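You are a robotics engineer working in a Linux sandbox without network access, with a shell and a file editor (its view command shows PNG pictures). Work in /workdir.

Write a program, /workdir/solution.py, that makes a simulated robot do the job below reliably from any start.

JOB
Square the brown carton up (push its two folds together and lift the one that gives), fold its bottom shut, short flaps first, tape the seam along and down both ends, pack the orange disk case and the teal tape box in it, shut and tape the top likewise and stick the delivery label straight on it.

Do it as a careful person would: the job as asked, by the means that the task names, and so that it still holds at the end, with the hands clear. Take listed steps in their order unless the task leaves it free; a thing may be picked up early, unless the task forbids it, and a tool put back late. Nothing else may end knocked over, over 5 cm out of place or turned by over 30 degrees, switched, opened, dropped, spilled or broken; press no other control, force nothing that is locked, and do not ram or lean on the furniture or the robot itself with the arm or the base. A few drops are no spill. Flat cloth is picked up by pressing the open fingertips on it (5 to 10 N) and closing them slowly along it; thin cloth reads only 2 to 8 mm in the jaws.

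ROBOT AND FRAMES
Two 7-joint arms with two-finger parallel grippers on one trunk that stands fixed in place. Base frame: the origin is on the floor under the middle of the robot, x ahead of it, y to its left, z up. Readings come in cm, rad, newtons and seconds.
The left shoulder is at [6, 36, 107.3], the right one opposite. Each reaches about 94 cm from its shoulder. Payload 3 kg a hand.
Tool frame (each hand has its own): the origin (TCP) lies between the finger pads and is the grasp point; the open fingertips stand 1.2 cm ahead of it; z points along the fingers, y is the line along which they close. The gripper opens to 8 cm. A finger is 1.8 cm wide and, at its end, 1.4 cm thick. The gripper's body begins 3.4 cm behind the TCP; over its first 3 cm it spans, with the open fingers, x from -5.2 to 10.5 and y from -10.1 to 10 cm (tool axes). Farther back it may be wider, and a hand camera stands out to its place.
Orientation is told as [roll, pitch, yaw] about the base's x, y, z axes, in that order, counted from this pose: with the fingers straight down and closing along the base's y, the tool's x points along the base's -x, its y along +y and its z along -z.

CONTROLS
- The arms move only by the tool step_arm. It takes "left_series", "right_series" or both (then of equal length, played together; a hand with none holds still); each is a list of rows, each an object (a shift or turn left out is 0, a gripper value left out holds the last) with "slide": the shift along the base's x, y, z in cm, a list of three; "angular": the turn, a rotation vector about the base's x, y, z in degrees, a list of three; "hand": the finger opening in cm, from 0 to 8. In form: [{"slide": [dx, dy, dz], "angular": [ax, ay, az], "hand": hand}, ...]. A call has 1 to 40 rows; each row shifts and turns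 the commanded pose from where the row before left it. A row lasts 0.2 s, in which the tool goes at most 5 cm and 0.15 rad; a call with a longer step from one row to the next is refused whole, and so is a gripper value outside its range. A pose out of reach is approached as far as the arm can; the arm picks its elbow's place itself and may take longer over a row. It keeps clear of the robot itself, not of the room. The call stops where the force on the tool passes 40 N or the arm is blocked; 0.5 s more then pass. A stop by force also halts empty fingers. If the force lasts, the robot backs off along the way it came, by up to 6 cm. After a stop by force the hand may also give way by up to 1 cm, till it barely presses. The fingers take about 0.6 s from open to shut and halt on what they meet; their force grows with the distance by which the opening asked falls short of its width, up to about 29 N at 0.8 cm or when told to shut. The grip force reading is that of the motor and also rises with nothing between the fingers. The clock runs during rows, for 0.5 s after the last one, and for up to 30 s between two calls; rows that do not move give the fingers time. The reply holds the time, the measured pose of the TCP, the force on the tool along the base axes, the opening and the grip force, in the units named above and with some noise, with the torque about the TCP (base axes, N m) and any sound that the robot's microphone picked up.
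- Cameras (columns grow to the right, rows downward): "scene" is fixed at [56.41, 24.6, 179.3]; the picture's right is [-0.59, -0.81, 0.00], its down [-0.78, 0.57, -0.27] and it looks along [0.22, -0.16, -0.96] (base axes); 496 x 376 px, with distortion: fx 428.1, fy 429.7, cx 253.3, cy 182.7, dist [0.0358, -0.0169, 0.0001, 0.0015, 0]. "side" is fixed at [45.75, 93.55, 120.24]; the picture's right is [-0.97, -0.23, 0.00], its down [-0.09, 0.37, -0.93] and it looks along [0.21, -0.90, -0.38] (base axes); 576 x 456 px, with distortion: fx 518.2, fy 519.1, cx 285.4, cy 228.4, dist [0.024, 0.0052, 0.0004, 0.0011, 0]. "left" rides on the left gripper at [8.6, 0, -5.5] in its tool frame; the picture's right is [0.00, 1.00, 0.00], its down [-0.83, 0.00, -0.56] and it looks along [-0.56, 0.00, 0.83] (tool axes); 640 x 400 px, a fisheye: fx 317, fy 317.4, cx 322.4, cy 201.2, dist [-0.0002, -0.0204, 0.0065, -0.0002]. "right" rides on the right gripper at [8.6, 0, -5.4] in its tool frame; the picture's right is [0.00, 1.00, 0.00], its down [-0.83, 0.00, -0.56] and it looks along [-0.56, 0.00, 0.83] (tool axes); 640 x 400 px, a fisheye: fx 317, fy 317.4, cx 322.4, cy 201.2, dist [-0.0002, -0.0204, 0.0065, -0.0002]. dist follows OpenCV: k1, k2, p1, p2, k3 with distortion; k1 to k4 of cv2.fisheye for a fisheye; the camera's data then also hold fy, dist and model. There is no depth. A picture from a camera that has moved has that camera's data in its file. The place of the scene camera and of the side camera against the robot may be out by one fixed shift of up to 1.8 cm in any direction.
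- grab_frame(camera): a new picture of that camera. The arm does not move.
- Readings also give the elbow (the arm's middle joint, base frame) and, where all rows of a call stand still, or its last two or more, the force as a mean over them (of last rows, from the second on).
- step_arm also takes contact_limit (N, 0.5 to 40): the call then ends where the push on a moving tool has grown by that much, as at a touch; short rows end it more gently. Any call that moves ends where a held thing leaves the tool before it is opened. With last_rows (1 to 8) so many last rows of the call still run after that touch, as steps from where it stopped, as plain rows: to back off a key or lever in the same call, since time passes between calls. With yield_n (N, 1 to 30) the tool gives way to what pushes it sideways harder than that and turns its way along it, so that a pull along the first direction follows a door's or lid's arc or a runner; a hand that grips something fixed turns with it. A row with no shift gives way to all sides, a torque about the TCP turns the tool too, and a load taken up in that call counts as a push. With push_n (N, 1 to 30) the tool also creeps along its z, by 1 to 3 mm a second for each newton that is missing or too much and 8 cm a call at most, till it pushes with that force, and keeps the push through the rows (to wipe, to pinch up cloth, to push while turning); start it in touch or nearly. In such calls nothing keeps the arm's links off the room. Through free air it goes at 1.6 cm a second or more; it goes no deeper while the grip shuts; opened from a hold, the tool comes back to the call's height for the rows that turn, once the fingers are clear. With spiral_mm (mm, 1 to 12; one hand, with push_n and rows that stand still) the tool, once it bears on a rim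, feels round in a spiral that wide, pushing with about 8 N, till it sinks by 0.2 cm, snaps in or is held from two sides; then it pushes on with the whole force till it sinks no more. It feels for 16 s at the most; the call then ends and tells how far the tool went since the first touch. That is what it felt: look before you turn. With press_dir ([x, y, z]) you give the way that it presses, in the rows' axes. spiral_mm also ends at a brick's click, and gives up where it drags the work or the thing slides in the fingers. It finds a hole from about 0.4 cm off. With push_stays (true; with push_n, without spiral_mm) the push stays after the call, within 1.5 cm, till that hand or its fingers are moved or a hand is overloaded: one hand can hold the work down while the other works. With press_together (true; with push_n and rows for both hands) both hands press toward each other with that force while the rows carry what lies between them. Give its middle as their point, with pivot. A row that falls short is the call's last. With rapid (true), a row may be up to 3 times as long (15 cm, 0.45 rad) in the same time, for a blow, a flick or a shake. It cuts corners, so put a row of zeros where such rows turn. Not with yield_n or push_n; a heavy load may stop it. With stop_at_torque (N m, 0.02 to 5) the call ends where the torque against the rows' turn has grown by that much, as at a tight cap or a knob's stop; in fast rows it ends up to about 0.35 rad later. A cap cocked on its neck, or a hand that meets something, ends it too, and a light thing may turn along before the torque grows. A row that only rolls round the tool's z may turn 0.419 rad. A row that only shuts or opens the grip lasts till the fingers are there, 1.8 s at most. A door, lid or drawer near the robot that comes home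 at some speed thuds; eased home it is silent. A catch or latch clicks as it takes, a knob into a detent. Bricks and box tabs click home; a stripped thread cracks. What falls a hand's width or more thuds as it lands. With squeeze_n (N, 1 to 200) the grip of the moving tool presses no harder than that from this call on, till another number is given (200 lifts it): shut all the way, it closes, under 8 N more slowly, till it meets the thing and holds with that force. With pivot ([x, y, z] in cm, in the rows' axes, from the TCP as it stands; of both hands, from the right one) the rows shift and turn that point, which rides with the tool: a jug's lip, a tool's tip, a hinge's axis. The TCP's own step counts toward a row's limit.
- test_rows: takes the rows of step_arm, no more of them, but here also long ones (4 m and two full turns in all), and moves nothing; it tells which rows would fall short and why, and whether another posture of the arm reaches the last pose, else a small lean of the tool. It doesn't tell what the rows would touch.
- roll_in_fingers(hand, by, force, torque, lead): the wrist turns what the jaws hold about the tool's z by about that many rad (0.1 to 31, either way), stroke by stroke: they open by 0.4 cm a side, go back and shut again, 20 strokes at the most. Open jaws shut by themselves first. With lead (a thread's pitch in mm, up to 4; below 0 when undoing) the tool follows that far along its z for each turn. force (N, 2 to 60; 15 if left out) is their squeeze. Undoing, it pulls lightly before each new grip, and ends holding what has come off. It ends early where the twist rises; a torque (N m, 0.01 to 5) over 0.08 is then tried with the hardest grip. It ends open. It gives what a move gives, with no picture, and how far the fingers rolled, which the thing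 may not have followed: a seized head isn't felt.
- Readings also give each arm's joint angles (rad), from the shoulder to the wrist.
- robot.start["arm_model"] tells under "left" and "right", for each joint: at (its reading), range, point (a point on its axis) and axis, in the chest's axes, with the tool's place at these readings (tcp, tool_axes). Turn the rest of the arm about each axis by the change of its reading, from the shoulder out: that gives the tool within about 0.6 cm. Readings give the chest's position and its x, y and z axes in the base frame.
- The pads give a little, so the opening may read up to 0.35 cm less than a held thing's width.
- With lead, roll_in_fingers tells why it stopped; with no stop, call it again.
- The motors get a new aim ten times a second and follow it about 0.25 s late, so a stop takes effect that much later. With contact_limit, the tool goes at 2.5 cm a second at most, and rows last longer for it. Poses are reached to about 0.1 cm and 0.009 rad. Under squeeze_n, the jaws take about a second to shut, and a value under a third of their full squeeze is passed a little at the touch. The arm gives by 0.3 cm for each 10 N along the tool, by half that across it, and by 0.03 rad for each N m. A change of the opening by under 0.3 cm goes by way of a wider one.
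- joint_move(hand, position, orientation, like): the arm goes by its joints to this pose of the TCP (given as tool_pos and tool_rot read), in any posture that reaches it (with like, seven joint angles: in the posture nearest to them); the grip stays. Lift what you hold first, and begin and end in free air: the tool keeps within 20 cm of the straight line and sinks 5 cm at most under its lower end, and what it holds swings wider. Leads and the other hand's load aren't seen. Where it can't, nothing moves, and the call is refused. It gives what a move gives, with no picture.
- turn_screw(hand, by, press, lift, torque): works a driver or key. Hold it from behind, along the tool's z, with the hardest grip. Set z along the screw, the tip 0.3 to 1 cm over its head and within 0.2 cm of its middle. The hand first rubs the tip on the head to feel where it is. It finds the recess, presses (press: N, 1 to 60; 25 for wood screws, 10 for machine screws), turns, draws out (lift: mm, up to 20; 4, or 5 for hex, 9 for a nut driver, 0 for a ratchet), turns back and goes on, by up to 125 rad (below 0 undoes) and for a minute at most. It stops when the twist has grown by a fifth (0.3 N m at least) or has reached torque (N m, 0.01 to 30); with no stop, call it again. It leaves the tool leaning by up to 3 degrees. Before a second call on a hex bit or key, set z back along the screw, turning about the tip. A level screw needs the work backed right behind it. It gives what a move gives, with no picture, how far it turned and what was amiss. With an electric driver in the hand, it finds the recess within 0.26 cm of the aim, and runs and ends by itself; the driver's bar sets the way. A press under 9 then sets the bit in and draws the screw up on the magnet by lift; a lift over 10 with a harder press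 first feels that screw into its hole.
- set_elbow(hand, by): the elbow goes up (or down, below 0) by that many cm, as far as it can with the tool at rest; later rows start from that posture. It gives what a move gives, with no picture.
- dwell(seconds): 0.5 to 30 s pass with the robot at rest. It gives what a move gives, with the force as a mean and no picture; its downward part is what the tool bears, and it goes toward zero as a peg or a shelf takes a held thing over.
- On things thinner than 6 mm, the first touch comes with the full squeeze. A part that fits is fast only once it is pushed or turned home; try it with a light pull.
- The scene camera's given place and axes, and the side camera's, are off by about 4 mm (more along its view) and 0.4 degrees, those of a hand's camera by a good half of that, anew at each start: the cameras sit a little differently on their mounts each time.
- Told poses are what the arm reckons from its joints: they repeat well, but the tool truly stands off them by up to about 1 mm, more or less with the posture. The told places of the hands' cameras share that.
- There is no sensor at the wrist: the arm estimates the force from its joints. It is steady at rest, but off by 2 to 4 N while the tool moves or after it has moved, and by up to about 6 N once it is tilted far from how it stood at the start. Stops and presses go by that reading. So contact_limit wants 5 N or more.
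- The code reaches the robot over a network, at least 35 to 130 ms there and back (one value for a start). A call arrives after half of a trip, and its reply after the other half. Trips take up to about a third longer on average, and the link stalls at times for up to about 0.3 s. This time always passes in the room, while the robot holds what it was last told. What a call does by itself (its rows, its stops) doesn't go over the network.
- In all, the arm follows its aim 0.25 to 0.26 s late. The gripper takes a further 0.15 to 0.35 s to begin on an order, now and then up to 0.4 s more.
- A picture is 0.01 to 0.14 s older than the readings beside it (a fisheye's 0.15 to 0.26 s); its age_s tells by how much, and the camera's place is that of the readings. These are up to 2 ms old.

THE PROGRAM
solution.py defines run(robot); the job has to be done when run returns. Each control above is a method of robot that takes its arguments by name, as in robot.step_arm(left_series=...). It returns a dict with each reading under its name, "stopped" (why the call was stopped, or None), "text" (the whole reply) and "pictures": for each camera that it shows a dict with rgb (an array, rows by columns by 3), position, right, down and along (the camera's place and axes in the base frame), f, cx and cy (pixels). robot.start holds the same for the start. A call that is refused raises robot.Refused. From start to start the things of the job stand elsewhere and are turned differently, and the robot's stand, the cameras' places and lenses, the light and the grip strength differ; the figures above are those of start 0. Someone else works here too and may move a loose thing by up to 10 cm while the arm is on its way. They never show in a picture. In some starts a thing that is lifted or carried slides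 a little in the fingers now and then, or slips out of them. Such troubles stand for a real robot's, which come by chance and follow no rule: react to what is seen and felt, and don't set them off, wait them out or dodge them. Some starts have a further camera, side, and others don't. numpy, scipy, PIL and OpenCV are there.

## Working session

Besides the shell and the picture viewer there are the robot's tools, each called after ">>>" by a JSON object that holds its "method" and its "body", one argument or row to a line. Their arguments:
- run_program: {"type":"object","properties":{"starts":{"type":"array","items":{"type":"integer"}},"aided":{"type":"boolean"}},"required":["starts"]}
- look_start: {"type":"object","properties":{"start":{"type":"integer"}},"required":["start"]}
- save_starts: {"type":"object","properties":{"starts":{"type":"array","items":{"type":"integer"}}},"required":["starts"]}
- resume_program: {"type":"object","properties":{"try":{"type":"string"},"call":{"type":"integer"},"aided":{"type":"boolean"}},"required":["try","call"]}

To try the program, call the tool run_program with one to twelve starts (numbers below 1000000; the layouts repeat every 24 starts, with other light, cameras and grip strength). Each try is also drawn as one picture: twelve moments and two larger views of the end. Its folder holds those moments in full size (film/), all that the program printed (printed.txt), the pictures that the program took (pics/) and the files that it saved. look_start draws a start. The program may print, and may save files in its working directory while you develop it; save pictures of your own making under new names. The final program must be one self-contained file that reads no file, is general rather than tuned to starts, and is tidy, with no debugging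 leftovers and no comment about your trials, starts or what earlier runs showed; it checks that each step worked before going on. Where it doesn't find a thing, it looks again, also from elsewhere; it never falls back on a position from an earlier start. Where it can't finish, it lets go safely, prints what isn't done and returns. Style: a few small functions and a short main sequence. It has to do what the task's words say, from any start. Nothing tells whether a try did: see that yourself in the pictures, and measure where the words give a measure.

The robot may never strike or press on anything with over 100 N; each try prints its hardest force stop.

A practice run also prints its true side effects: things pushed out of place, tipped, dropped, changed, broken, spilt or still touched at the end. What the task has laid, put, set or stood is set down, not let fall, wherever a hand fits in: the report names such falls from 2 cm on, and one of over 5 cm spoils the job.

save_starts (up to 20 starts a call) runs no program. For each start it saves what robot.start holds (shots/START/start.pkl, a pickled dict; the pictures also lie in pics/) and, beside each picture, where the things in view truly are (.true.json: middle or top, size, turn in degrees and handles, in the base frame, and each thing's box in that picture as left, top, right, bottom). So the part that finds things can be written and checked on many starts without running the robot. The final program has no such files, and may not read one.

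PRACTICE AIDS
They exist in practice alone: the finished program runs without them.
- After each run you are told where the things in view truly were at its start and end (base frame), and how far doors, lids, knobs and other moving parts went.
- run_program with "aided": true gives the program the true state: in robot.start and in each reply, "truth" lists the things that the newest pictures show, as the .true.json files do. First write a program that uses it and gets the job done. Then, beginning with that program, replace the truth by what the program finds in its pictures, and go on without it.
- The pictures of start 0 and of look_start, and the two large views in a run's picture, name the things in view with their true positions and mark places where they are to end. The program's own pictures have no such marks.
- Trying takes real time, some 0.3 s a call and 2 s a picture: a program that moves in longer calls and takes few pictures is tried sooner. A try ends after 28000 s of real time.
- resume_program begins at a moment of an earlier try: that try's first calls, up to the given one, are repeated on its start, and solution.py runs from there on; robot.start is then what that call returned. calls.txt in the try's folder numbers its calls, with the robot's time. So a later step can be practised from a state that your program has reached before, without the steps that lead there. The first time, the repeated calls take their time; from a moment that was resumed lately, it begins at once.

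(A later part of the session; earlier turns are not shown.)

View /workdir/tmp/a.png

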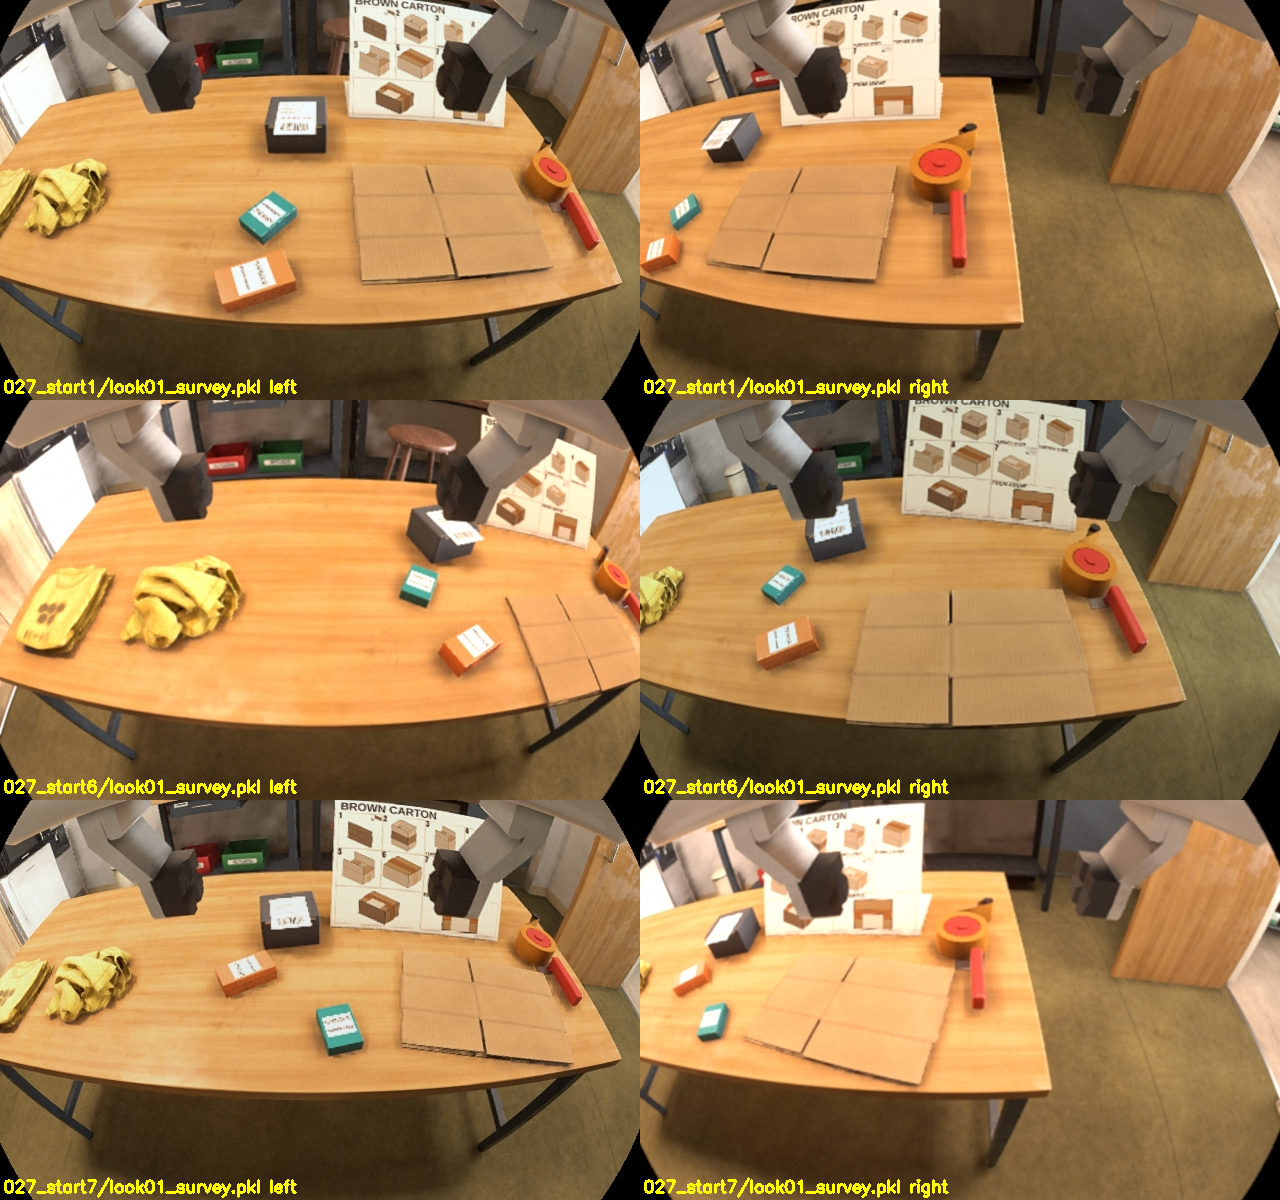

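View /workdir/tmp/b.png

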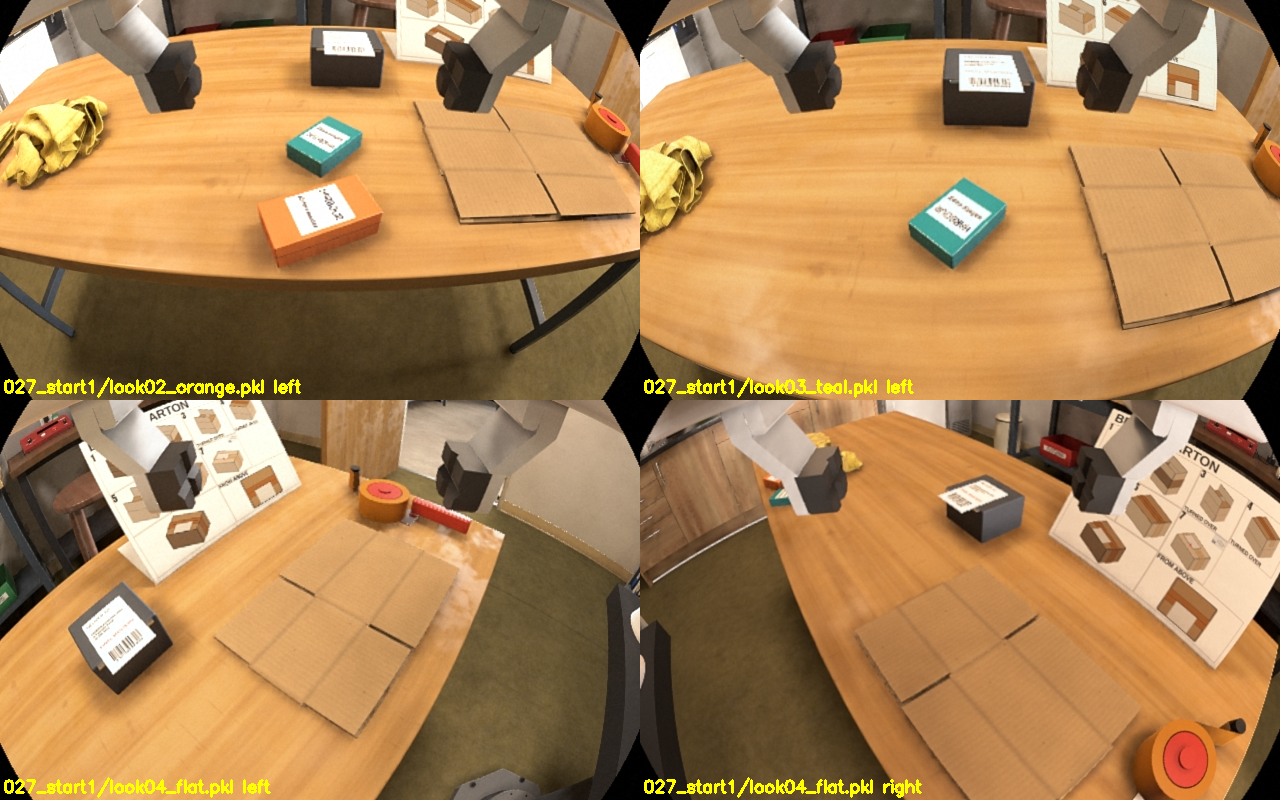

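```bash
cd /workdir; ls; ls src dev tmp; wc -l src/*; cat build.sh; cat src/a_base.py
```

```text
build.sh
dev
pics
runs
shots
solution.py
src
start0
tmp
dev:
cam.py
e1.py
e10.py
e11.py
e12.py
e13.py
e14.py
e15.py
e16.py
e17.py
e2.py
e3.py
e4.py
e5.py
e6.py
e7.py
e8.py
e9.py
ik.py
lib0.py
lib1.py
lib2.py
lib3.py
mock.py

src:
a_base.py
b_stub.py
c_steps.py
d_main.py
z_dev.py

tmp:
a.png
b.png
crop.py
d1.txt
d2.txt
dry.py
looks.py
mont.py
moves.txt
t1.py
t2.py
t3.py
t4.py
t5.py
t6.py
  156 src/a_base.py
   34 src/b_stub.py
  236 src/c_steps.py
   85 src/d_main.py
   96 src/z_dev.py
  607 total
cat src/a_base.py src/b_stub.py src/c_steps.py src/d_main.py src/z_dev.py > solution.py
"""Make up, tape, pack and label a carton with two arms.

Lengths are in cm and angles in degrees. A side is +1 (left) or -1 (right).
"""
from dataclasses import dataclass

import cv2
import numpy as np
from scipy.spatial.transform import Rotation

LEFT, RIGHT = 1, -1
NAMES = {LEFT: "left", RIGHT: "right"}
X, Y, Z = np.eye(3)
TABLE = 75.0
DOWN = np.diag([-1.0, 1.0, -1.0])

# Points of the shut fingertips in the tool frame: the middle and the two edges.
TIP, TIP_CAMERA_SIDE, TIP_FAR_SIDE = np.array([[0, 0, 1.2], [0.9, 0, 1.2], [-0.9, 0, 1.2]])


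class Failed(Exception):
    """A step did not do what it should."""


# ---------------------------------------------------------------- geometry

def vec(*values):
    return np.array(values, float)


def sin(angle):
    return np.sin(np.radians(angle))


def cos(angle):
    return np.cos(np.radians(angle))


def rot(axis, angle):
    return Rotation.from_rotvec(axis * np.radians(angle)).as_matrix()


def wrap(angle, period):
    return (angle + period / 2) % period - period / 2


def hand(twist=0, left=0, ahead=0):
    """Fingers down, twisted about the vertical, then swung to point to the left and ahead."""
    return rot(Y, -ahead) @ rot(X, left) @ rot(Z, twist) @ DOWN


@dataclass
class Place:
    """A spot on the table with a turn about the vertical."""
    x: float
    y: float
    yaw: float = 0.0

    def point(self, offset):
        return vec(self.x, self.y, TABLE) + rot(Z, self.yaw) @ offset

    def pose(self, offset, axes, opening=None, tip=np.zeros(3)):
        """The waypoint that puts the tool's point `tip` at `offset`, all told in this place's frame."""
        return self.point(offset - axes @ tip), rot(Z, self.yaw) @ axes, opening

    def near(self, other, shift, turn):
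        return np.hypot(self.x - other.x, self.y - other.y) < shift and abs(self.yaw - other.yaw) < turn

    def toward(self, other, share):
        return Place(*((1 - share) * a + share * b for a, b in zip(vars(self).values(), vars(other).values())))


def swing_twist(side, axes):
    """An orientation as three angles (rad) that can be blended without winding the wrist past its stop."""
    normal = np.cross(-Z, axes[:, 2])
    swing = normal * np.arctan2(np.linalg.norm(normal), -axes[2, 2]) / max(np.linalg.norm(normal), 1e-12)
    rest = Rotation.from_rotvec(-swing).as_matrix() @ axes @ DOWN
    middle = np.radians(-40 * side)
    return vec(*swing[:2], wrap(np.arctan2(rest[1, 0], rest[0, 0]) - middle, 2 * np.pi) + middle)


def blend(side, start, end, count):
    """`count` even steps from one waypoint to the next."""
    a, b = swing_twist(side, start[1]), swing_twist(side, end[1])
    for share in np.arange(1, count + 1) / count:
        angles = a + (b - a) * share
        turn = Rotation.from_rotvec(angles * [1, 1, 0]) * Rotation.from_rotvec(angles * Z)
        yield start[0] + (end[0] - start[0]) * share, turn.as_matrix() @ DOWN, end[2]


def row(start, end):
    turn = Rotation.from_matrix(end[1] @ start[1].T).as_rotvec(degrees=True)
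    grip = {} if end[2] is None else {"hand": float(end[2])}
    return {"slide": (end[0] - start[0]).tolist(), "angular": turn.tolist(), **grip}


# ---------------------------------------------------------------- motion

class Arms:
    """Moves the hands through waypoints: (position, axes, opening or None)."""

    def __init__(self, robot):
        self.robot, self.readings, self.heard = robot, robot.start, ""
        self.aim = {side: self.measured(side) for side in NAMES}

    def read(self, side, name):
        return np.array(self.readings[f"{NAMES[side]}_{name}"], float)

    def measured(self, side):
        axes = Rotation.from_euler("xyz", self.read(side, "tool_rot")).as_matrix() @ DOWN
        return self.read(side, "tool_pos"), axes, None

    def call(self, name, **arguments):
        reply = getattr(self.robot, name)(**arguments)
        self.readings = {**self.readings, **reply}
        self.heard += f" {reply.get('heard') or ''}"
        return reply

    def shifted(self, side, shift, opening=None):
        return self.aim[side][0] + shift, self.aim[side][1], opening

    def follow(self, ways, step=4.0, turn=7.0, **options):
        """Play {side: waypoints} in rows of at most `step` and `turn`; tell whether a touch ended it."""
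        paths = {side: [self.aim[side]] for side in ways}
        for ends in zip(*ways.values()):
            count = 1
            for side, end in zip(ways, ends):
                probe = [paths[side][-1], *blend(side, paths[side][-1], end, 6)]
                for piece in map(row, probe, probe[1:]):
                    size = max(np.linalg.norm(piece["slide"]) / step, np.linalg.norm(piece["angular"]) / turn)
                    count = max(count, int(np.ceil(6 * size - 1e-3)))
            for side, end in zip(ways, ends):
                paths[side] += blend(side, paths[side][-1], end, count)
        for first in range(0, len(paths[side]) - 1, 40):
            parts = {side: path[first:first + 41] for side, path in paths.items()}
            series = {f"{NAMES[side]}_series": list(map(row, part, part[1:])) for side, part in parts.items()}
            stopped = self.call("step_arm", **series, **options)["stopped"]
            astray = any(np.linalg.norm(self.measured(side)[0] - part[-1][0]) > 2 for side, part in parts.items())
            for side, part in parts.items():
                self.aim[side] = self.measured(side) if stopped or astray or "push_n" in options else part[-1]
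            if stopped and "contact_limit" in options:
                return True
            if stopped or astray:
                raise Failed(stopped or "a hand fell short of its pose")
        return False

    def move(self, side, *waypoints, **options):
        return self.follow({side: waypoints}, **options)

    def both(self, pose, *steps, **options):
        """Move both hands through pose(side, *step)."""
        return self.follow({side: [pose(side, *step) for step in steps] for side in NAMES}, **options)

    def grip(self, side, opening, **options):
        self.move(side, self.shifted(side, 0, opening), **options)
        return float(self.read(side, "opening"))
```

```bash
cd /workdir; cat src/b_stub.py; cat src/c_steps.py
```

```text
# ---------------------------------------------------------------- seeing (stub)
@dataclass
class Thing:
    name: str
    height: float
    views: tuple

PAIR=((LEFT,-54,34),(RIGHT,54,34))
FLAT, TUBE, TALL, SHUT_TALL, OPEN, SHUT = [Thing(n,h,PAIR) for n,h in (('flat',1.1),('tube',15.7),('tall',24.8),('shut tall',17.4),('open',9.8),('shut',10))]
CASE=Thing('orange disk case',3.4,((LEFT,0,22),)); TAPE_BOX=Thing('teal tape box',2.4,((LEFT,0,22),))
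GUN=Thing('red tape gun',5.8,((RIGHT,0,26),(RIGHT,45,20))); LABEL=Thing('delivery label',7.5,((LEFT,0,28),))

def view(spot, twist, height):
    return Place(spot.x, spot.y, twist).pose(vec(3 - 0.6 * height, 0, height), hand(0, 0, 8), 8)

def pictures(arms, ways):
    arms.follow({s:[arms.shifted(s, Z*max(0,min(w[0][2]-arms.aim[s][0][2],8))), w] for s,w in ways.items()})
    arms.call('dwell',seconds=0.5)
    return [grab(arms,NAMES[s]) for s in ways]

def look(arms, thing, spot):
    if thing.views is PAIR: return pictures(arms,{s:view(spot,t,h) for s,t,h in thing.views})
    if thing is GUN: spot=Place(*spot.point(vec(4,1,0))[:2])
    if thing is LABEL: return pictures(arms,{LEFT:view(spot,-20,30)})
    return [p for s,t,h in thing.views for p in pictures(arms,{s:view(spot,t,h)})]

def find(arms, thing, guess):
    return true_place(arms,thing,guess,look(arms,thing,guess))

def survey(arms):
    pics=pictures(arms,{s:view(Place(66,27*s-4),0,38) for s in NAMES})
    return true_survey(arms,pics)


# ---------------------------------------------------------------- moving things about

def make_room(arms, side, place):
    """Take one hand aside so that the other can work at the place."""
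    arms.move(side, Place(52, side * max(30, side * place.y + 32)).pose(Z * 34, hand()))


def slide(arms, side, start, goal, height, opening):
    """Press the fingertips on top of a thing and take it along over the table."""
    def pose(place, above):
        return place.pose(Z * above, hand(0, 0, 12), opening, TIP_CAMERA_SIDE)

    make_room(arms, -side, goal)
    arms.move(side, pose(start, 14), pose(start, height + 1.2))
    if not arms.move(side, pose(start, height - 0.5), step=0.3, contact_limit=6):
        raise Failed("the fingertips met nothing")
    height -= pose(start, height)[0][2] - arms.aim[side][0][2]
    halfway = start.toward(Place(goal.x, goal.y, start.yaw), 0.5)
    arms.move(side, *[pose(start, height)] * 3, pose(halfway, height), pose(goal, height), step=1.5, turn=3, push_n=6)
    arms.move(side, pose(goal, 20))


def carry(arms, box, goal, half, rolls, heights):
    """Hug the carton between both hands, roll it away from the robot and set it down at the goal."""
    def pose(side, place, roll, height, gap, opening=None):
        dip = 15 - 35 * roll / 180
        axes = rot(Y, roll) @ hand(-90 * side, (dip - 90) * side)
        return place.pose(vec(0, side * (half + gap + 0.9 * abs(sin(dip))), height), axes, opening, TIP)

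    (first, last), (take, put) = rolls, heights
    top = 18 if last != first else take + 1
    opening = 7 if first % 180 == 0 else 5
    arms.both(pose, (box, first, 30, 10, opening), (box, first, take + 2, 8), (box, first, take, 1.5))
    arms.both(pose, (box, first, take, -0.25), step=0.5)
    way = [(box.toward(goal, share), first + (last - first) * share, top, -0.25) for share in np.linspace(0, 1, 31)]
    arms.both(pose, *way, (goal, last, put + 1, -0.25), step=2)
    arms.both(pose, (goal, last, put - 0.05, -0.25), (goal, last, put, 1), step=0.4)
    arms.both(pose, (goal, last, put + 1, 7), (goal, last, 30, 10))


def turn_box(arms, box, goal):
    """Pinch the top of a long flap and turn the standing carton."""
    def pose(place, height, opening=None):
        return place.pose(vec(0, -7.675, 22.8 + height), hand(180), opening)

    make_room(arms, LEFT, box)
    arms.move(RIGHT, pose(box, 10, 5), pose(box, 0))
    if arms.grip(RIGHT, 0, squeeze_n=200) < 0.1:
        raise Failed("the fingers missed the flap")
    arms.move(RIGHT, pose(box, 1.2), step=0.6)
    arms.move(RIGHT, *[pose(box.toward(goal, share), 1.2) for share in np.linspace(0, 1, 16)])
    arms.move(RIGHT, pose(goal, 0), step=0.6)
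    arms.grip(RIGHT, 4)
    arms.move(RIGHT, pose(goal, 10))


# ---------------------------------------------------------------- folding

def square_up(arms, flat):
    """Push the two folds together and lift the right one, a little past square as it springs back."""
    def pose(side, angle, gap, rise=0, opening=None, reached=0):
        if side == LEFT:
            lean = -1 / np.tan(np.radians(max(angle, reached)))
            y = 18 + gap + max(0, 2.2 + 6.5 * lean, 0.7 + 10.7 * lean)
            z, tilt = np.interp(angle, [16, 50], [0.42, 0.75]), np.interp(angle, [16, 50], [11, 20])
        else:
            y, z, tilt = -3 - 15 * cos(angle) - gap, 0.42 + 15 * sin(angle), np.interp(angle, [45, 100], [15, 0])
        return flat.pose(vec(0, y, z + rise), hand(-90 * side, -tilt * side), opening, TIP_FAR_SIDE)

    over = 111
    arms.both(pose, (2, 2, 20, 5), (2, 2, 1))
    arms.both(pose, (2, 1.5), (2, -0.65), step=0.4)
    arms.both(pose, (4, -0.65), (6, -0.65), (10, -0.65), (16, -0.6), step=0.4)
    arms.both(pose, *[(angle, -0.15) for angle in range(21, over + 1, 5)], step=2)
    arms.both(pose, *[(over - 5 * k, 0.3 * k, 0, None, over) for k in range(1, 7)], step=0.6)
    arms.both(pose, (over - 30, 4, 0, None, over), (over - 30, 6, 18, None, over))


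def at_short_flap(box, hinge, side, inward, height, opening=8, aside=0):
    """The left hand serves the near flap, the right one the far flap, each with its outer finger."""
    axes = hand(-90 * side, -12 * side, 0 if side == LEFT else 15)
    finger = TIP + Y * (opening / 2 + 0.7) * np.sign(axes[0, 1] * side)
    return box.pose(vec(side * (inward - 10.675), side * aside, hinge + height), axes, opening, finger)


def fold_short_flaps(arms, box, hinge, spread):
    """Fold both short flaps in, far past shut, so that they stay down."""
    def pose(side, *step):
        return at_short_flap(box, hinge, side, *step)

    outside = -6.3 if spread else -3.5
    arms.both(pose, (outside, 15, 0, 14), (outside, 12, 0), (outside, 4, 0))
    arms.both(pose, (-2.3, 4), (-0.9, 4), (0.4, 3.9), (1.6, 3.3), (2.3, 2.2), (2.4, 0.5), (2.2, -3), (1.6, -3.6),
              step=0.7)
    arms.call("dwell", seconds=5)
    arms.both(pose, (2.2, -3), (2.4, 3), (2.4, 13), (2.4, 15, 8, 10), step=2)


def fold_long_flaps(arms, box, hinge, spread):
    """Fold both long flaps down onto the short ones."""
    def pose(side, angle, gap=0):
        tilt = np.interp(angle, [-45, 20], [60, 40])
        off = 0.175 + 0.9 * abs(cos(tilt + angle)) + gap
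        y, z = 7.675 - 5.2 * sin(angle) + off * cos(angle), hinge + 5.2 * cos(angle) + off * sin(angle)
        return box.pose(vec(0, side * y, z), hand(-90 * side, -tilt * side), None, TIP)

    def beside(side, height):
        return box.pose(vec(0, side * 17, hinge + height), hand(-90 * side, -55 * side), 7, TIP)

    arms.both(beside, (14,), (4,))
    arms.both(pose, *[(angle,) for angle in range(-50 if spread else -20, 91, 10)], step=1.2)
    arms.both(pose, (70, 1), (45, 2), step=2)
    arms.both(beside, (13,))


def hold_shut(arms, box, hinge):
    """Shut the sprung long flaps with the left hand's two fingers, following their arcs, and hold them."""
    def pose(height, opening):
        return box.pose(vec(-8.3, 0, hinge + height), hand(0, 0, 15), opening, TIP_CAMERA_SIDE)

    arms.move(LEFT, pose(14, 8), pose(5.5, 8))
    for angle in (45, 55, 67, 80):
        opening = 2 * (7.675 - 5.8 * sin(angle)) + 0.3 * cos(angle)
        arms.move(LEFT, pose(5.8 * cos(angle) + 0.2, opening), step=0.3)
    arms.move(LEFT, pose(-0.1, None), step=0.3)


def spread_flaps(arms, box):
    """Bend the top flaps outward so that a hand fits in."""
    def long(side, angle, rise=0, inward=0, opening=None):
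        offset = vec(0, side * (7.5 + 5.3 * sin(angle) - inward), 9.9 + 5.3 * cos(angle) + rise)
        return box.pose(offset, hand(-90 * side, -20 * side), opening, TIP_CAMERA_SIDE)

    def short(side, *step):
        return at_short_flap(box, 9.5, side, *step)

    arms.both(long, (0, 9, 0, 7), (0, 4, 1.7), (0, 0, 1.7))
    arms.both(long, *[(angle,) for angle in range(0, 101, 10)], step=1.5)
    arms.both(long, (70, 2, 1), (45, 6, 1), (45, 12))
    arms.both(short, (2.2, 16, 8, 10), (2.2, 11), (2.2, 5.3))
    arms.both(short, (0, 5.3, 3.6), *[(0.9 - 5.3 * sin(a), 5.3 * cos(a), 3.6) for a in range(12, 53, 10)], step=1)
    arms.both(short, (-0.5, 6, 3.6), (0, 11, 3.6), (0, 15, 3.6, 18))


# ---------------------------------------------------------------- taping

ROLLER = vec(19, -3.5, -0.2)  # from the grasp on the gun's handle, in the frame of the lying gun


def take_gun(arms, gun):
    arms.move(RIGHT, gun.pose(Z * 22, hand(), 6), gun.pose(Z * 3.1, hand()))
    if abs(arms.grip(RIGHT, 0, squeeze_n=200) - 2.2) > 0.4:
        raise Failed("the fingers missed the gun's handle")
    arms.move(RIGHT, gun.pose(Z * 8, hand()), gun.pose(Z * 33, hand()), step=3)


def put_gun(arms, gun):
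    arms.move(RIGHT, gun.pose(Z * 33, hand()), gun.pose(Z * 4.7, hand()), step=3, turn=6)
    arms.move(RIGHT, gun.pose(Z * 2.9, hand()), step=0.4)
    arms.grip(RIGHT, 6)
    arms.move(RIGHT, gun.pose(Z * 25, hand()))


def run_tape(arms, box, top):
    """Roll the gun up the far end, along the seam and down the near end, and cut there."""
    def roll(*way, **options):
        arms.move(RIGHT, *[roller(*step) for step in way], **options)

    def roller(x, z, lean, y=0):
        gun = rot(Y, 90 - lean) @ rot(X, 90)
        return box.pose(vec(x, y, top + z) - gun @ ROLLER, gun @ hand())

    def on_flap(y, height):
        return box.pose(vec(0, y, top + height), hand(-90, -45), 8, TIP_CAMERA_SIDE)

    wall = 12.1
    roll((wall + 2, 2, 0, -15), (wall + 2, -2, 0), (wall + 1, -4.4, 0), step=3, turn=6)
    roll((wall - 0.9, -4.4, 0), step=0.3)
    roll((wall - 0.9, -0.8, 0), *[(10.85 + cos(a), sin(a), 0) for a in (0, 30, 60, 90)], (4.5, 0.75, 0), step=0.6)
    arms.move(LEFT, arms.shifted(LEFT, Z * 2), arms.shifted(LEFT, Z * 4 + Y * 16, 8), on_flap(12, 5), on_flap(5.5, 2))
    arms.move(LEFT, on_flap(5.5, -0.25), step=0.4)
    roll((0, 0.75, 10), (-7, 0.6, 25), (-10.6, 0.6, 30), (-11.5, 1.2, 35), (-13, 0.5, 50), (-13, -0.6, 55), step=0.8)
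    roll((0.5 - wall, -0.6, 55), (0.5 - wall, -4.4, 55), step=0.4)
    roll((0.5 - wall, -4.4, 40), step=0.4, turn=3)
    roll((-wall - 3, -4.4, 40), (-wall - 4, 8, 30), (-wall, 12, 10, -22), step=2.5)
    arms.move(LEFT, on_flap(5.5, 2), on_flap(14, 14), step=2)


# ---------------------------------------------------------------- packing and labelling

def put_in(arms, item, height, box, floor):
    """Set an item down in the middle of the carton, on what is `floor` high there."""
    axes, grasp = hand(-90, 22), height - 0.1
    arms.move(LEFT, item.pose(Z * 18, axes, 8), item.pose(Z * (grasp + 3), axes))
    arms.move(LEFT, item.pose(Z * grasp, axes), step=1)
    if abs(arms.grip(LEFT, 0, squeeze_n=25) - 5.5) > 0.5:
        raise Failed("the fingers missed the item")
    arms.move(LEFT, item.pose(Z * 21, axes), box.pose(vec(0, 1, 21), axes), box.pose(vec(0, 1, 17), axes))
    arms.move(LEFT, box.pose(vec(0, 1, floor + grasp + 0.1), axes), step=0.5, contact_limit=7)
    arms.grip(LEFT, 7)
    arms.move(LEFT, box.pose(vec(0, 1, 14), axes), step=1.5)
    arms.move(LEFT, box.pose(vec(0, 1, 22), axes))


def peel_label(arms, side, label):
    """Pinch the end that stands out from the feeder and peel the label off."""
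    def pose(x, height, opening=None):
        return label.pose(vec(x - 5.7, 0, 7.5 + height), hand(-90 * side, 0, 45), opening, TIP)

    arms.move(side, pose(-5, 18, 4.5), pose(-2, 1.1))
    arms.move(side, pose(2.3, 1.1), step=1)
    arms.grip(side, 0, squeeze_n=200)
    arms.move(side, pose(2.3, 3), pose(1, 9), step=0.5)
    arms.move(side, pose(-4, 16))


def stick_label(arms, side, box):
    """Lay the label along one long flap, slip the finger out from under it and press it down all over."""
    def lay(x, height, opening=0):
        finger = TIP - Y * side * opening / 2
        return box.pose(vec(x - 5.7, 3.6 * side, 10 + height), hand(-90 * side, 0, 40), opening, finger)

    def press(x, height, opening):
        return box.pose(vec(x, 3.6 * side, 10 + height), hand(), opening, TIP)

    arms.move(side, lay(2, 13), lay(2, 9))
    arms.move(side, lay(2, 1.2), step=0.5)
    arms.move(side, *[lay(2, 1.3, opening / 2) for opening in range(1, 7)], lay(-1.5, 1.4, 3), step=0.3)
    arms.move(side, lay(-3, 9, 3), press(0, 8, 4))
    for opening in (4, 1):
        for x in np.linspace(4.7, -4.7, 6):
            arms.move(side, press(x, 1, opening), press(x, 0.5, opening), step=2)
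            arms.move(side, press(x, -0.35, opening), *[press(x, -0.35, opening)] * 2, press(x, 1, opening), step=0.3)
    arms.move(side, press(0, 15, 8))
```

```bash
cd /workdir; cat src/d_main.py; cat src/z_dev.py; cat dev/cam.py; cat tmp/looks.py; cat tmp/dry.py
```

```text
# ---------------------------------------------------------------- the job

def clear_items(arms, items, x, y):
    """Slide the items out of the way, the one that lies farther along first."""
    for thing, shift in zip(sorted(items, key=lambda t: items[t].x / 2 - items[t].y), (13, 0)):
        start = find(arms, thing, items[thing])
        items[thing] = Place(x, y + shift)
        slide(arms, LEFT, Place(start.x, start.y), items[thing], thing.height, 2)


def straighten(arms, flat, goal):
    for _ in range(5):
        flat = find(arms, FLAT, flat)
        if flat.near(goal, 1.5, 3):
            return flat
        aim = Place(goal.x, goal.y, flat.yaw - np.clip(flat.yaw, -60, 60))
        slide(arms, RIGHT, flat, aim, FLAT.height, 8)
        flat = aim
    raise Failed("the flat carton would not lie straight")


def stand_up(arms, flat, work):
    square_up(arms, flat)
    tube = find(arms, TUBE, Place(flat.x, flat.y + 7.3, flat.yaw))
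    carry(arms, tube, Place(work.x + 3.3, work.y), 10.85, (90, 180), (11.2, 12.4))
    turn_box(arms, find(arms, TALL, Place(work.x, work.y, -90)), work)
    return find(arms, TALL, work)


def shut_and_tape(arms, box, gun, shape, spread):
    top = shape.height
    fold_short_flaps(arms, box, top - 0.55, spread)
    box = find(arms, shape, box)
    fold_long_flaps(arms, box, top - 0.2, spread)
    box = find(arms, shape, box)
    make_room(arms, LEFT, box)
    gun = find(arms, GUN, gun)
    take_gun(arms, gun)
    hold_shut(arms, box, top - 0.2)
    run_tape(arms, box, top)
    put_gun(arms, gun)
    return find(arms, shape, box)


def pack(arms, box, items):
    spread_flaps(arms, box)
    floor = 0.35
    for thing in (CASE, TAPE_BOX):
        box = find(arms, OPEN, box)
        make_room(arms, RIGHT, box)
        put_in(arms, find(arms, thing, items[thing]), thing.height, box, floor)
        floor += thing.height
    return find(arms, OPEN, box)


def apply_label(arms, box, label):
    label = find(arms, LABEL, label)
    wrist = label.point(vec(-18, 0, 0))
    side = LEFT if wrist[1] > 0 else RIGHT
    if abs(wrist[1] - box.y) < 11.5:
        goal = Place(box.x, wrist[1] - 20)
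        box = find(arms, SHUT, box)
        carry(arms, box, goal, 7.85, (180, 180), (6, 6))
        box = goal
    box = find(arms, SHUT, box)
    make_room(arms, -side, box)
    peel_label(arms, side, label)
    stick_label(arms, side, box)
    find(arms, SHUT, box)


def job(arms):
    edge, flat, gun, label, items = survey(arms)
    work = Place(max(edge + 11.5, 65), max(gun.y + 30, -10))
    goal = Place(work.x, max(gun.y + 35, work.y - 7.3))
    clear_items(arms, items, edge + 7, max(goal.y + 35, work.y + 26))
    flat = straighten(arms, flat, goal)
    box = stand_up(arms, flat, work)
    box = shut_and_tape(arms, box, gun, SHUT_TALL, spread=False)
    carry(arms, box, work, 7.85, (0, 180), (11.6, 5.95))
    box = pack(arms, find(arms, OPEN, work), items)
    box = shut_and_tape(arms, box, gun, SHUT, spread=True)
    apply_label(arms, box, label)


# ================================================================ DEV
import pickle, sys, traceback
Thing.__hash__=lambda s:hash(s.name)
L_,W_,TH=21.0,15.0,0.35
def tdict(t):
    t=t or []
    if isinstance(t,dict): t=t.get('things',t)
    return {x['name']:x for x in t}
def fit_truth(T):
    th=None
    for k,sg in (('left',0),('right',0),('back',1)):
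        t=T.get(f'brown carton {k} wall')
        if t: th=180-t['now'] if sg else t['now']
    if th is None: th=90
    d=vec(cos(th),0,sin(th)); m=vec(sin(th),0,-cos(th))
    P={'front':(vec(0,0,0),-Z,L_),'right':(vec(L_/2,0,0)+d*W_/2,m,W_),'back':(d*W_,Z,L_),'left':(vec(-L_/2,0,0)+d*W_/2,-m,W_)}; a=[];bb=[];fl={}
    if 'brown carton' in T: a.append(vec(0,0,-TH/2)); bb.append(T['brown carton']['centre'])
    for k,(c,m,wd) in P.items():
        t=T.get(f'brown carton {k} wall')
        if t: a.append(c+m*TH/2); bb.append(t['centre'])
        for e,sg in (('bottom',-1),('top',1)):
            t=T.get(f'brown carton {k} {e} flap')
            if t:
                hp=c+m*TH/2+Y*sg*(4.8 if wd==L_ else 4.4); fl[k,e]=t['now']
                a+= [hp,hp+3.8*(Y*sg*cos(t['now'])-m*sin(t['now']))]; bb+=[t['pivot'],t['centre']]
    a=np.array(a);bb=np.array(bb,float)
    R=Rotation.align_vectors(bb-bb.mean(0),a-a.mean(0))[0].as_matrix()
    return bb.mean(0)-R@a.mean(0)+R@(P['back'][0]/2),R,th,fl
def grab(arms,cam):
    r=arms.call('grab_frame',camera=cam); p=dict(r['pictures'][cam]); p['T']=tdict(r.get('truth')); p['cam']=cam
    if cam in('left','right'): p['tool']=arms.measured(LEFT if cam=='left' else RIGHT)
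    return p
COUNT=[0]
def save(name,pics,extra):
    COUNT[0]+=1
    pickle.dump(([{**p,'rgb':cv2.imencode('.png',p['rgb'])[1]} for p in pics],extra),open(f"look{COUNT[0]:02d}_{name.split()[0] if 'tall' not in name else name.replace(' ','')}.pkl",'wb'))
def from_truth(T,thing,guess):
    t=T.get(thing.name)
    if thing.views is PAIR:
        mid,C,th,fl=fit_truth(T); yaw=np.degrees(np.arctan2(C[1,0],C[0,0]))
        if thing in (FLAT,TUBE): yaw=np.degrees(np.arctan2(C[1,1],C[0,1]))
        else: yaw=guess.yaw+wrap(yaw-guess.yaw,180)
        note=f"z {mid[2]-75:.2f} th {th:.1f} "+' '.join(f"{k[0].replace('back','K')[0]}{k[1][0]}={v:.0f}" for k,v in sorted(fl.items(),key=lambda q:q[0][::-1]) if abs(v)>1.5)
        return Place(mid[0],mid[1],yaw),note
    x,y,z=t['centre']; note=f"z {z-75:.1f}"
    if thing is GUN: return Place(*Place(x,y,t['yaw']).point(vec(-4.6,-1.3,0))[:2],t['yaw']),note
    if thing is LABEL: return Place(x,y,t['yaw']+90),note
    return Place(x,y,wrap(t['yaw'],180)),note
def fmt(p): return f'{p.x:.2f} {p.y:.2f} {p.yaw:.1f}'
def true_place(arms,thing,guess,pics,keep=True):
    T={}
    for p in pics: T.update(p['T'])
    for k in range(2):
        try: place,note=from_truth(T,thing,guess); break
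        except Exception as e:
            place,note=guess,'NO TRUTH'
            if not k: T.update(grab(arms,'scene')['T'])
    lab=T.get('delivery label')
    if thing is SHUT and lab: note+=f" label {lab['centre']} {lab['yaw']}"
    if thing is OPEN: note+=' '+' '.join(str(T[t.name]['centre']) for t in (CASE,TAPE_BOX) if t.name in T)
    print(f"{arms.readings['time_s']:.0f}s #{CALLS[0]} {thing.name}: {fmt(place)} (guess {fmt(guess)}) {note}")
    if keep: save(thing.name,pics,dict(T=T,guess=vars(guess),true=vars(place),note=note))
    return place
def true_survey(arms,pics):
    pics.append(grab(arms,'scene')); g=Place(0,0)
    out={t:true_place(arms,t,g,pics,False) for t in (FLAT,GUN,LABEL,CASE,TAPE_BOX)}
    edge=dev_edge(pics); print('edge',edge)
    save('survey',pics,dict(true={t.name:vars(p) for t,p in out.items()}))
    return edge,out[FLAT],out[GUN],out[LABEL],{t:out[t] for t in (CASE,TAPE_BOX)}
def dproject(pic,P):
    d=P-np.array(pic['position']); x,y,z=d@pic['right'],d@pic['down'],d@pic['along']; k=pic['dist']
    r=np.hypot(x,y)+1e-12; t=np.arctan2(r,z); t2=t*t; s=t*(1+t2*(k[0]+t2*(k[1]+t2*(k[2]+t2*k[3]))))/r
    return (pic['cx']+pic['f']*x*s).astype('f'),(pic['cy']+pic['fy']*y*s).astype('f')
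def dev_edge(pics):
    xs=np.arange(44,64,0.2); P=np.stack([*np.meshgrid(xs,np.arange(0,40,1.0),indexing='ij'),np.full((len(xs),40),75)],-1)
    g=np.median(cv2.remap(pics[0]['rgb'],*dproject(pics[0],P),cv2.INTER_LINEAR)[...,0].astype(float),1)
    return round(xs[2:-2][np.argmax(g[4:]-g[:-4])],1)
CALLS=[0]; LOG=open('moves.txt','w')
_call=Arms.call
def call(s,name,**k):
    r=_call(s,name,**k); CALLS[0]+=1
    if name!='grab_frame':
        f=sys._getframe(1)
        while f.f_code.co_name in('follow','move','both','grip','roll'): f=f.f_back
        L=s.readings
        print(f"#{CALLS[0]} {f.f_code.co_name}:{f.f_lineno} t{L['time_s']}",*[f"| {h[0]} p{L[h+'_tool_pos']} F{L[h+'_contact_force']} o{L[h+'_opening']}".replace(', ',' ') for h in ('left','right')],r.get('heard') or '',(r['stopped'] or '')[:110],file=LOG,flush=True)
        if r['stopped'] and 'as much as was asked' not in r['stopped']: print('   STOP',f.f_code.co_name,f.f_lineno,r['stopped'][:150])
    return r
Arms.call=call
def run(robot):
    arms=Arms(robot)
    try: job(arms); print('DONE',arms.heard.split())
    except Failed as e:
        print('FAILED',e,[f'{f.name}:{f.lineno}' for f in traceback.extract_tb(sys.exc_info()[2])][1:],arms.readings['left_joint angles'],arms.readings['right_joint angles'])
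import numpy as np, cv2
def project(pic, P):
    P=np.asarray(P,float); d=P-pic['position']
    x,y,z=d@pic['right'],d@pic['down'],d@pic['along']
    k=pic['dist']
    if pic['model']=='fisheye':
        r=np.hypot(x,y)+1e-12; t=np.arctan2(r,z); t2=t*t
        s=t*(1+t2*(k[0]+t2*(k[1]+t2*(k[2]+t2*k[3]))))/r
        a,b=x*s,y*s
    else:
        x,y=x/z,y/z; r2=x*x+y*y; s=1+r2*(k[0]+r2*(k[1]+r2*k[4]))
        a=x*s+2*k[2]*x*y+k[3]*(r2+2*x*x); b=y*s+k[2]*(r2+2*y*y)+2*k[3]*x*y
    return np.stack([pic['cx']+pic['f']*a,pic['cy']+pic['fy']*b],-1)
def ray(pic,uv):
    uv=np.asarray(uv,float).reshape(-1,1,2)
    K=np.array([[pic['f'],0,pic['cx']],[0,pic['fy'],pic['cy']],[0,0,1]])
    n=(cv2.fisheye.undistortPoints(uv,K,np.array(pic['dist'],float)) if pic['model']=='fisheye' else cv2.undistortPoints(uv,K,np.array(pic['dist'],float))).reshape(-1,2)
    return n[:,:1]*pic['right']+n[:,1:]*pic['down']+pic['along']
def onz(pic,uv,z):
    r=ray(pic,uv); return pic['position']+r*((z-pic['position'][2])/r[:,2])[:,None]
def rectify(pic,z,x0,x1,y0,y1,res):
    xs=np.arange(x1,x0,-res); ys=np.arange(y1,y0,-res)
    P=np.stack([*np.meshgrid(xs,ys,indexing='ij'),np.full((len(xs),len(ys)),z)],-1)
    m=project(pic,P).astype(np.float32)
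    return cv2.remap(pic['rgb'],m[...,0],m[...,1],cv2.INTER_LINEAR)
def gridded(pic,z,x0,x1,y0,y1,res,step):
    im=rectify(pic,z,x0,x1,y0,y1,res)[...,::-1].copy(); o=im.copy()
    for x in np.arange(np.ceil(x0/step)*step,x1,step):
        r=int(round((x1-x)/res)); cv2.line(o,(0,r),(im.shape[1],r),(255,255,0),1); 
    for y in np.arange(np.ceil(y0/step)*step,y1,step):
        c=int(round((y1-y)/res)); cv2.line(o,(c,0),(c,im.shape[0]),(255,255,0),1)
    im=cv2.addWeighted(im,0.7,o,0.3,0)
    for x in np.arange(np.ceil(x0/step)*step,x1,step): cv2.putText(im,f'{x:g}',(0,int((x1-x)/res)),0,0.35,(255,255,255),1)
    for y in np.arange(np.ceil(y0/step)*step,y1,step): cv2.putText(im,f'{y:g}',(int((y1-y)/res)-8,im.shape[0]-3),0,0.35,(255,255,255),1)
    return im
import pickle,cv2,numpy as np,sys
def load(f):
    pics,ex=pickle.load(open(f,'rb'))
    for p in pics:
        p['rgb']=cv2.imdecode(p['rgb'],1)
        for k in('position','right','down','along'): p[k]=np.array(p[k],float)
    return pics,ex
def sheet(out,ims,cols,scale):
    ims=[cv2.resize(i,None,fx=scale,fy=scale,interpolation=cv2.INTER_AREA) for i in ims]
    h=max(i.shape[0] for i in ims); w=max(i.shape[1] for i in ims)
    S=np.zeros((h*((len(ims)+cols-1)//cols),w*cols,3),np.uint8)
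    for k,i in enumerate(ims): S[k//cols*h:k//cols*h+i.shape[0],k%cols*w:k%cols*w+i.shape[1]]=i
    cv2.imwrite(out,S)
if __name__=='__main__':
    ims=[]
    for f in sys.argv[4:]:
        for p in load(f)[0]:
            if p['cam'] in('left','right'):
                i=p['rgb'][::-1,::-1,::-1].copy(); cv2.putText(i,f[5:]+' '+p['cam'],(3,392),0,0.55,(0,255,255),2); ims.append(i)
    sheet(sys.argv[1],ims,int(sys.argv[2]),float(sys.argv[3]))
import sys,warnings,os; sys.path.insert(0,'/workdir/dev'); warnings.simplefilter('ignore'); os.chdir('/workdir/tmp')
import mock
exec(compile(open('/workdir/solution.py').read(),'solution.py','exec'))
edge,gx,gy,lx,ly,lyaw=map(float,sys.argv[1:7])
m=mock.Mock(quiet=True)
_st=m.step_arm
def st(**k):
    import io,contextlib
    f=sys._getframe(1)
    while f.f_code.co_name in('call','follow','move','both','grip','roll'): f=f.f_back
    o=io.StringIO()
    with contextlib.redirect_stdout(o): r=_st(**k)
    if o.getvalue(): print(f.f_code.co_name,f.f_lineno,o.getvalue().strip())
    if 'contact_limit' in k: r['stopped']='as much as was asked'
    return r
m.step_arm=st
Arms.grip=lambda s,side,o,**k:(s.move(side,s.shifted(side,0,o or (5.5 if k.get('squeeze_n')==25 else 2.2))),5.5 if k.get('squeeze_n')==25 else 2.2)[1]
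grab=lambda a,c:{}
true_place=lambda a,t,g,p:g
true_survey=lambda a,p:(edge,Place(edge+16,gy+28,20),Place(gx,gy,3),Place(lx,ly,lyaw),{CASE:Place(edge+8,ly,70),TAPE_BOX:Place(lx-10,ly-4,0)})
run(m); print('time',m.t,'calls',m.n)
```

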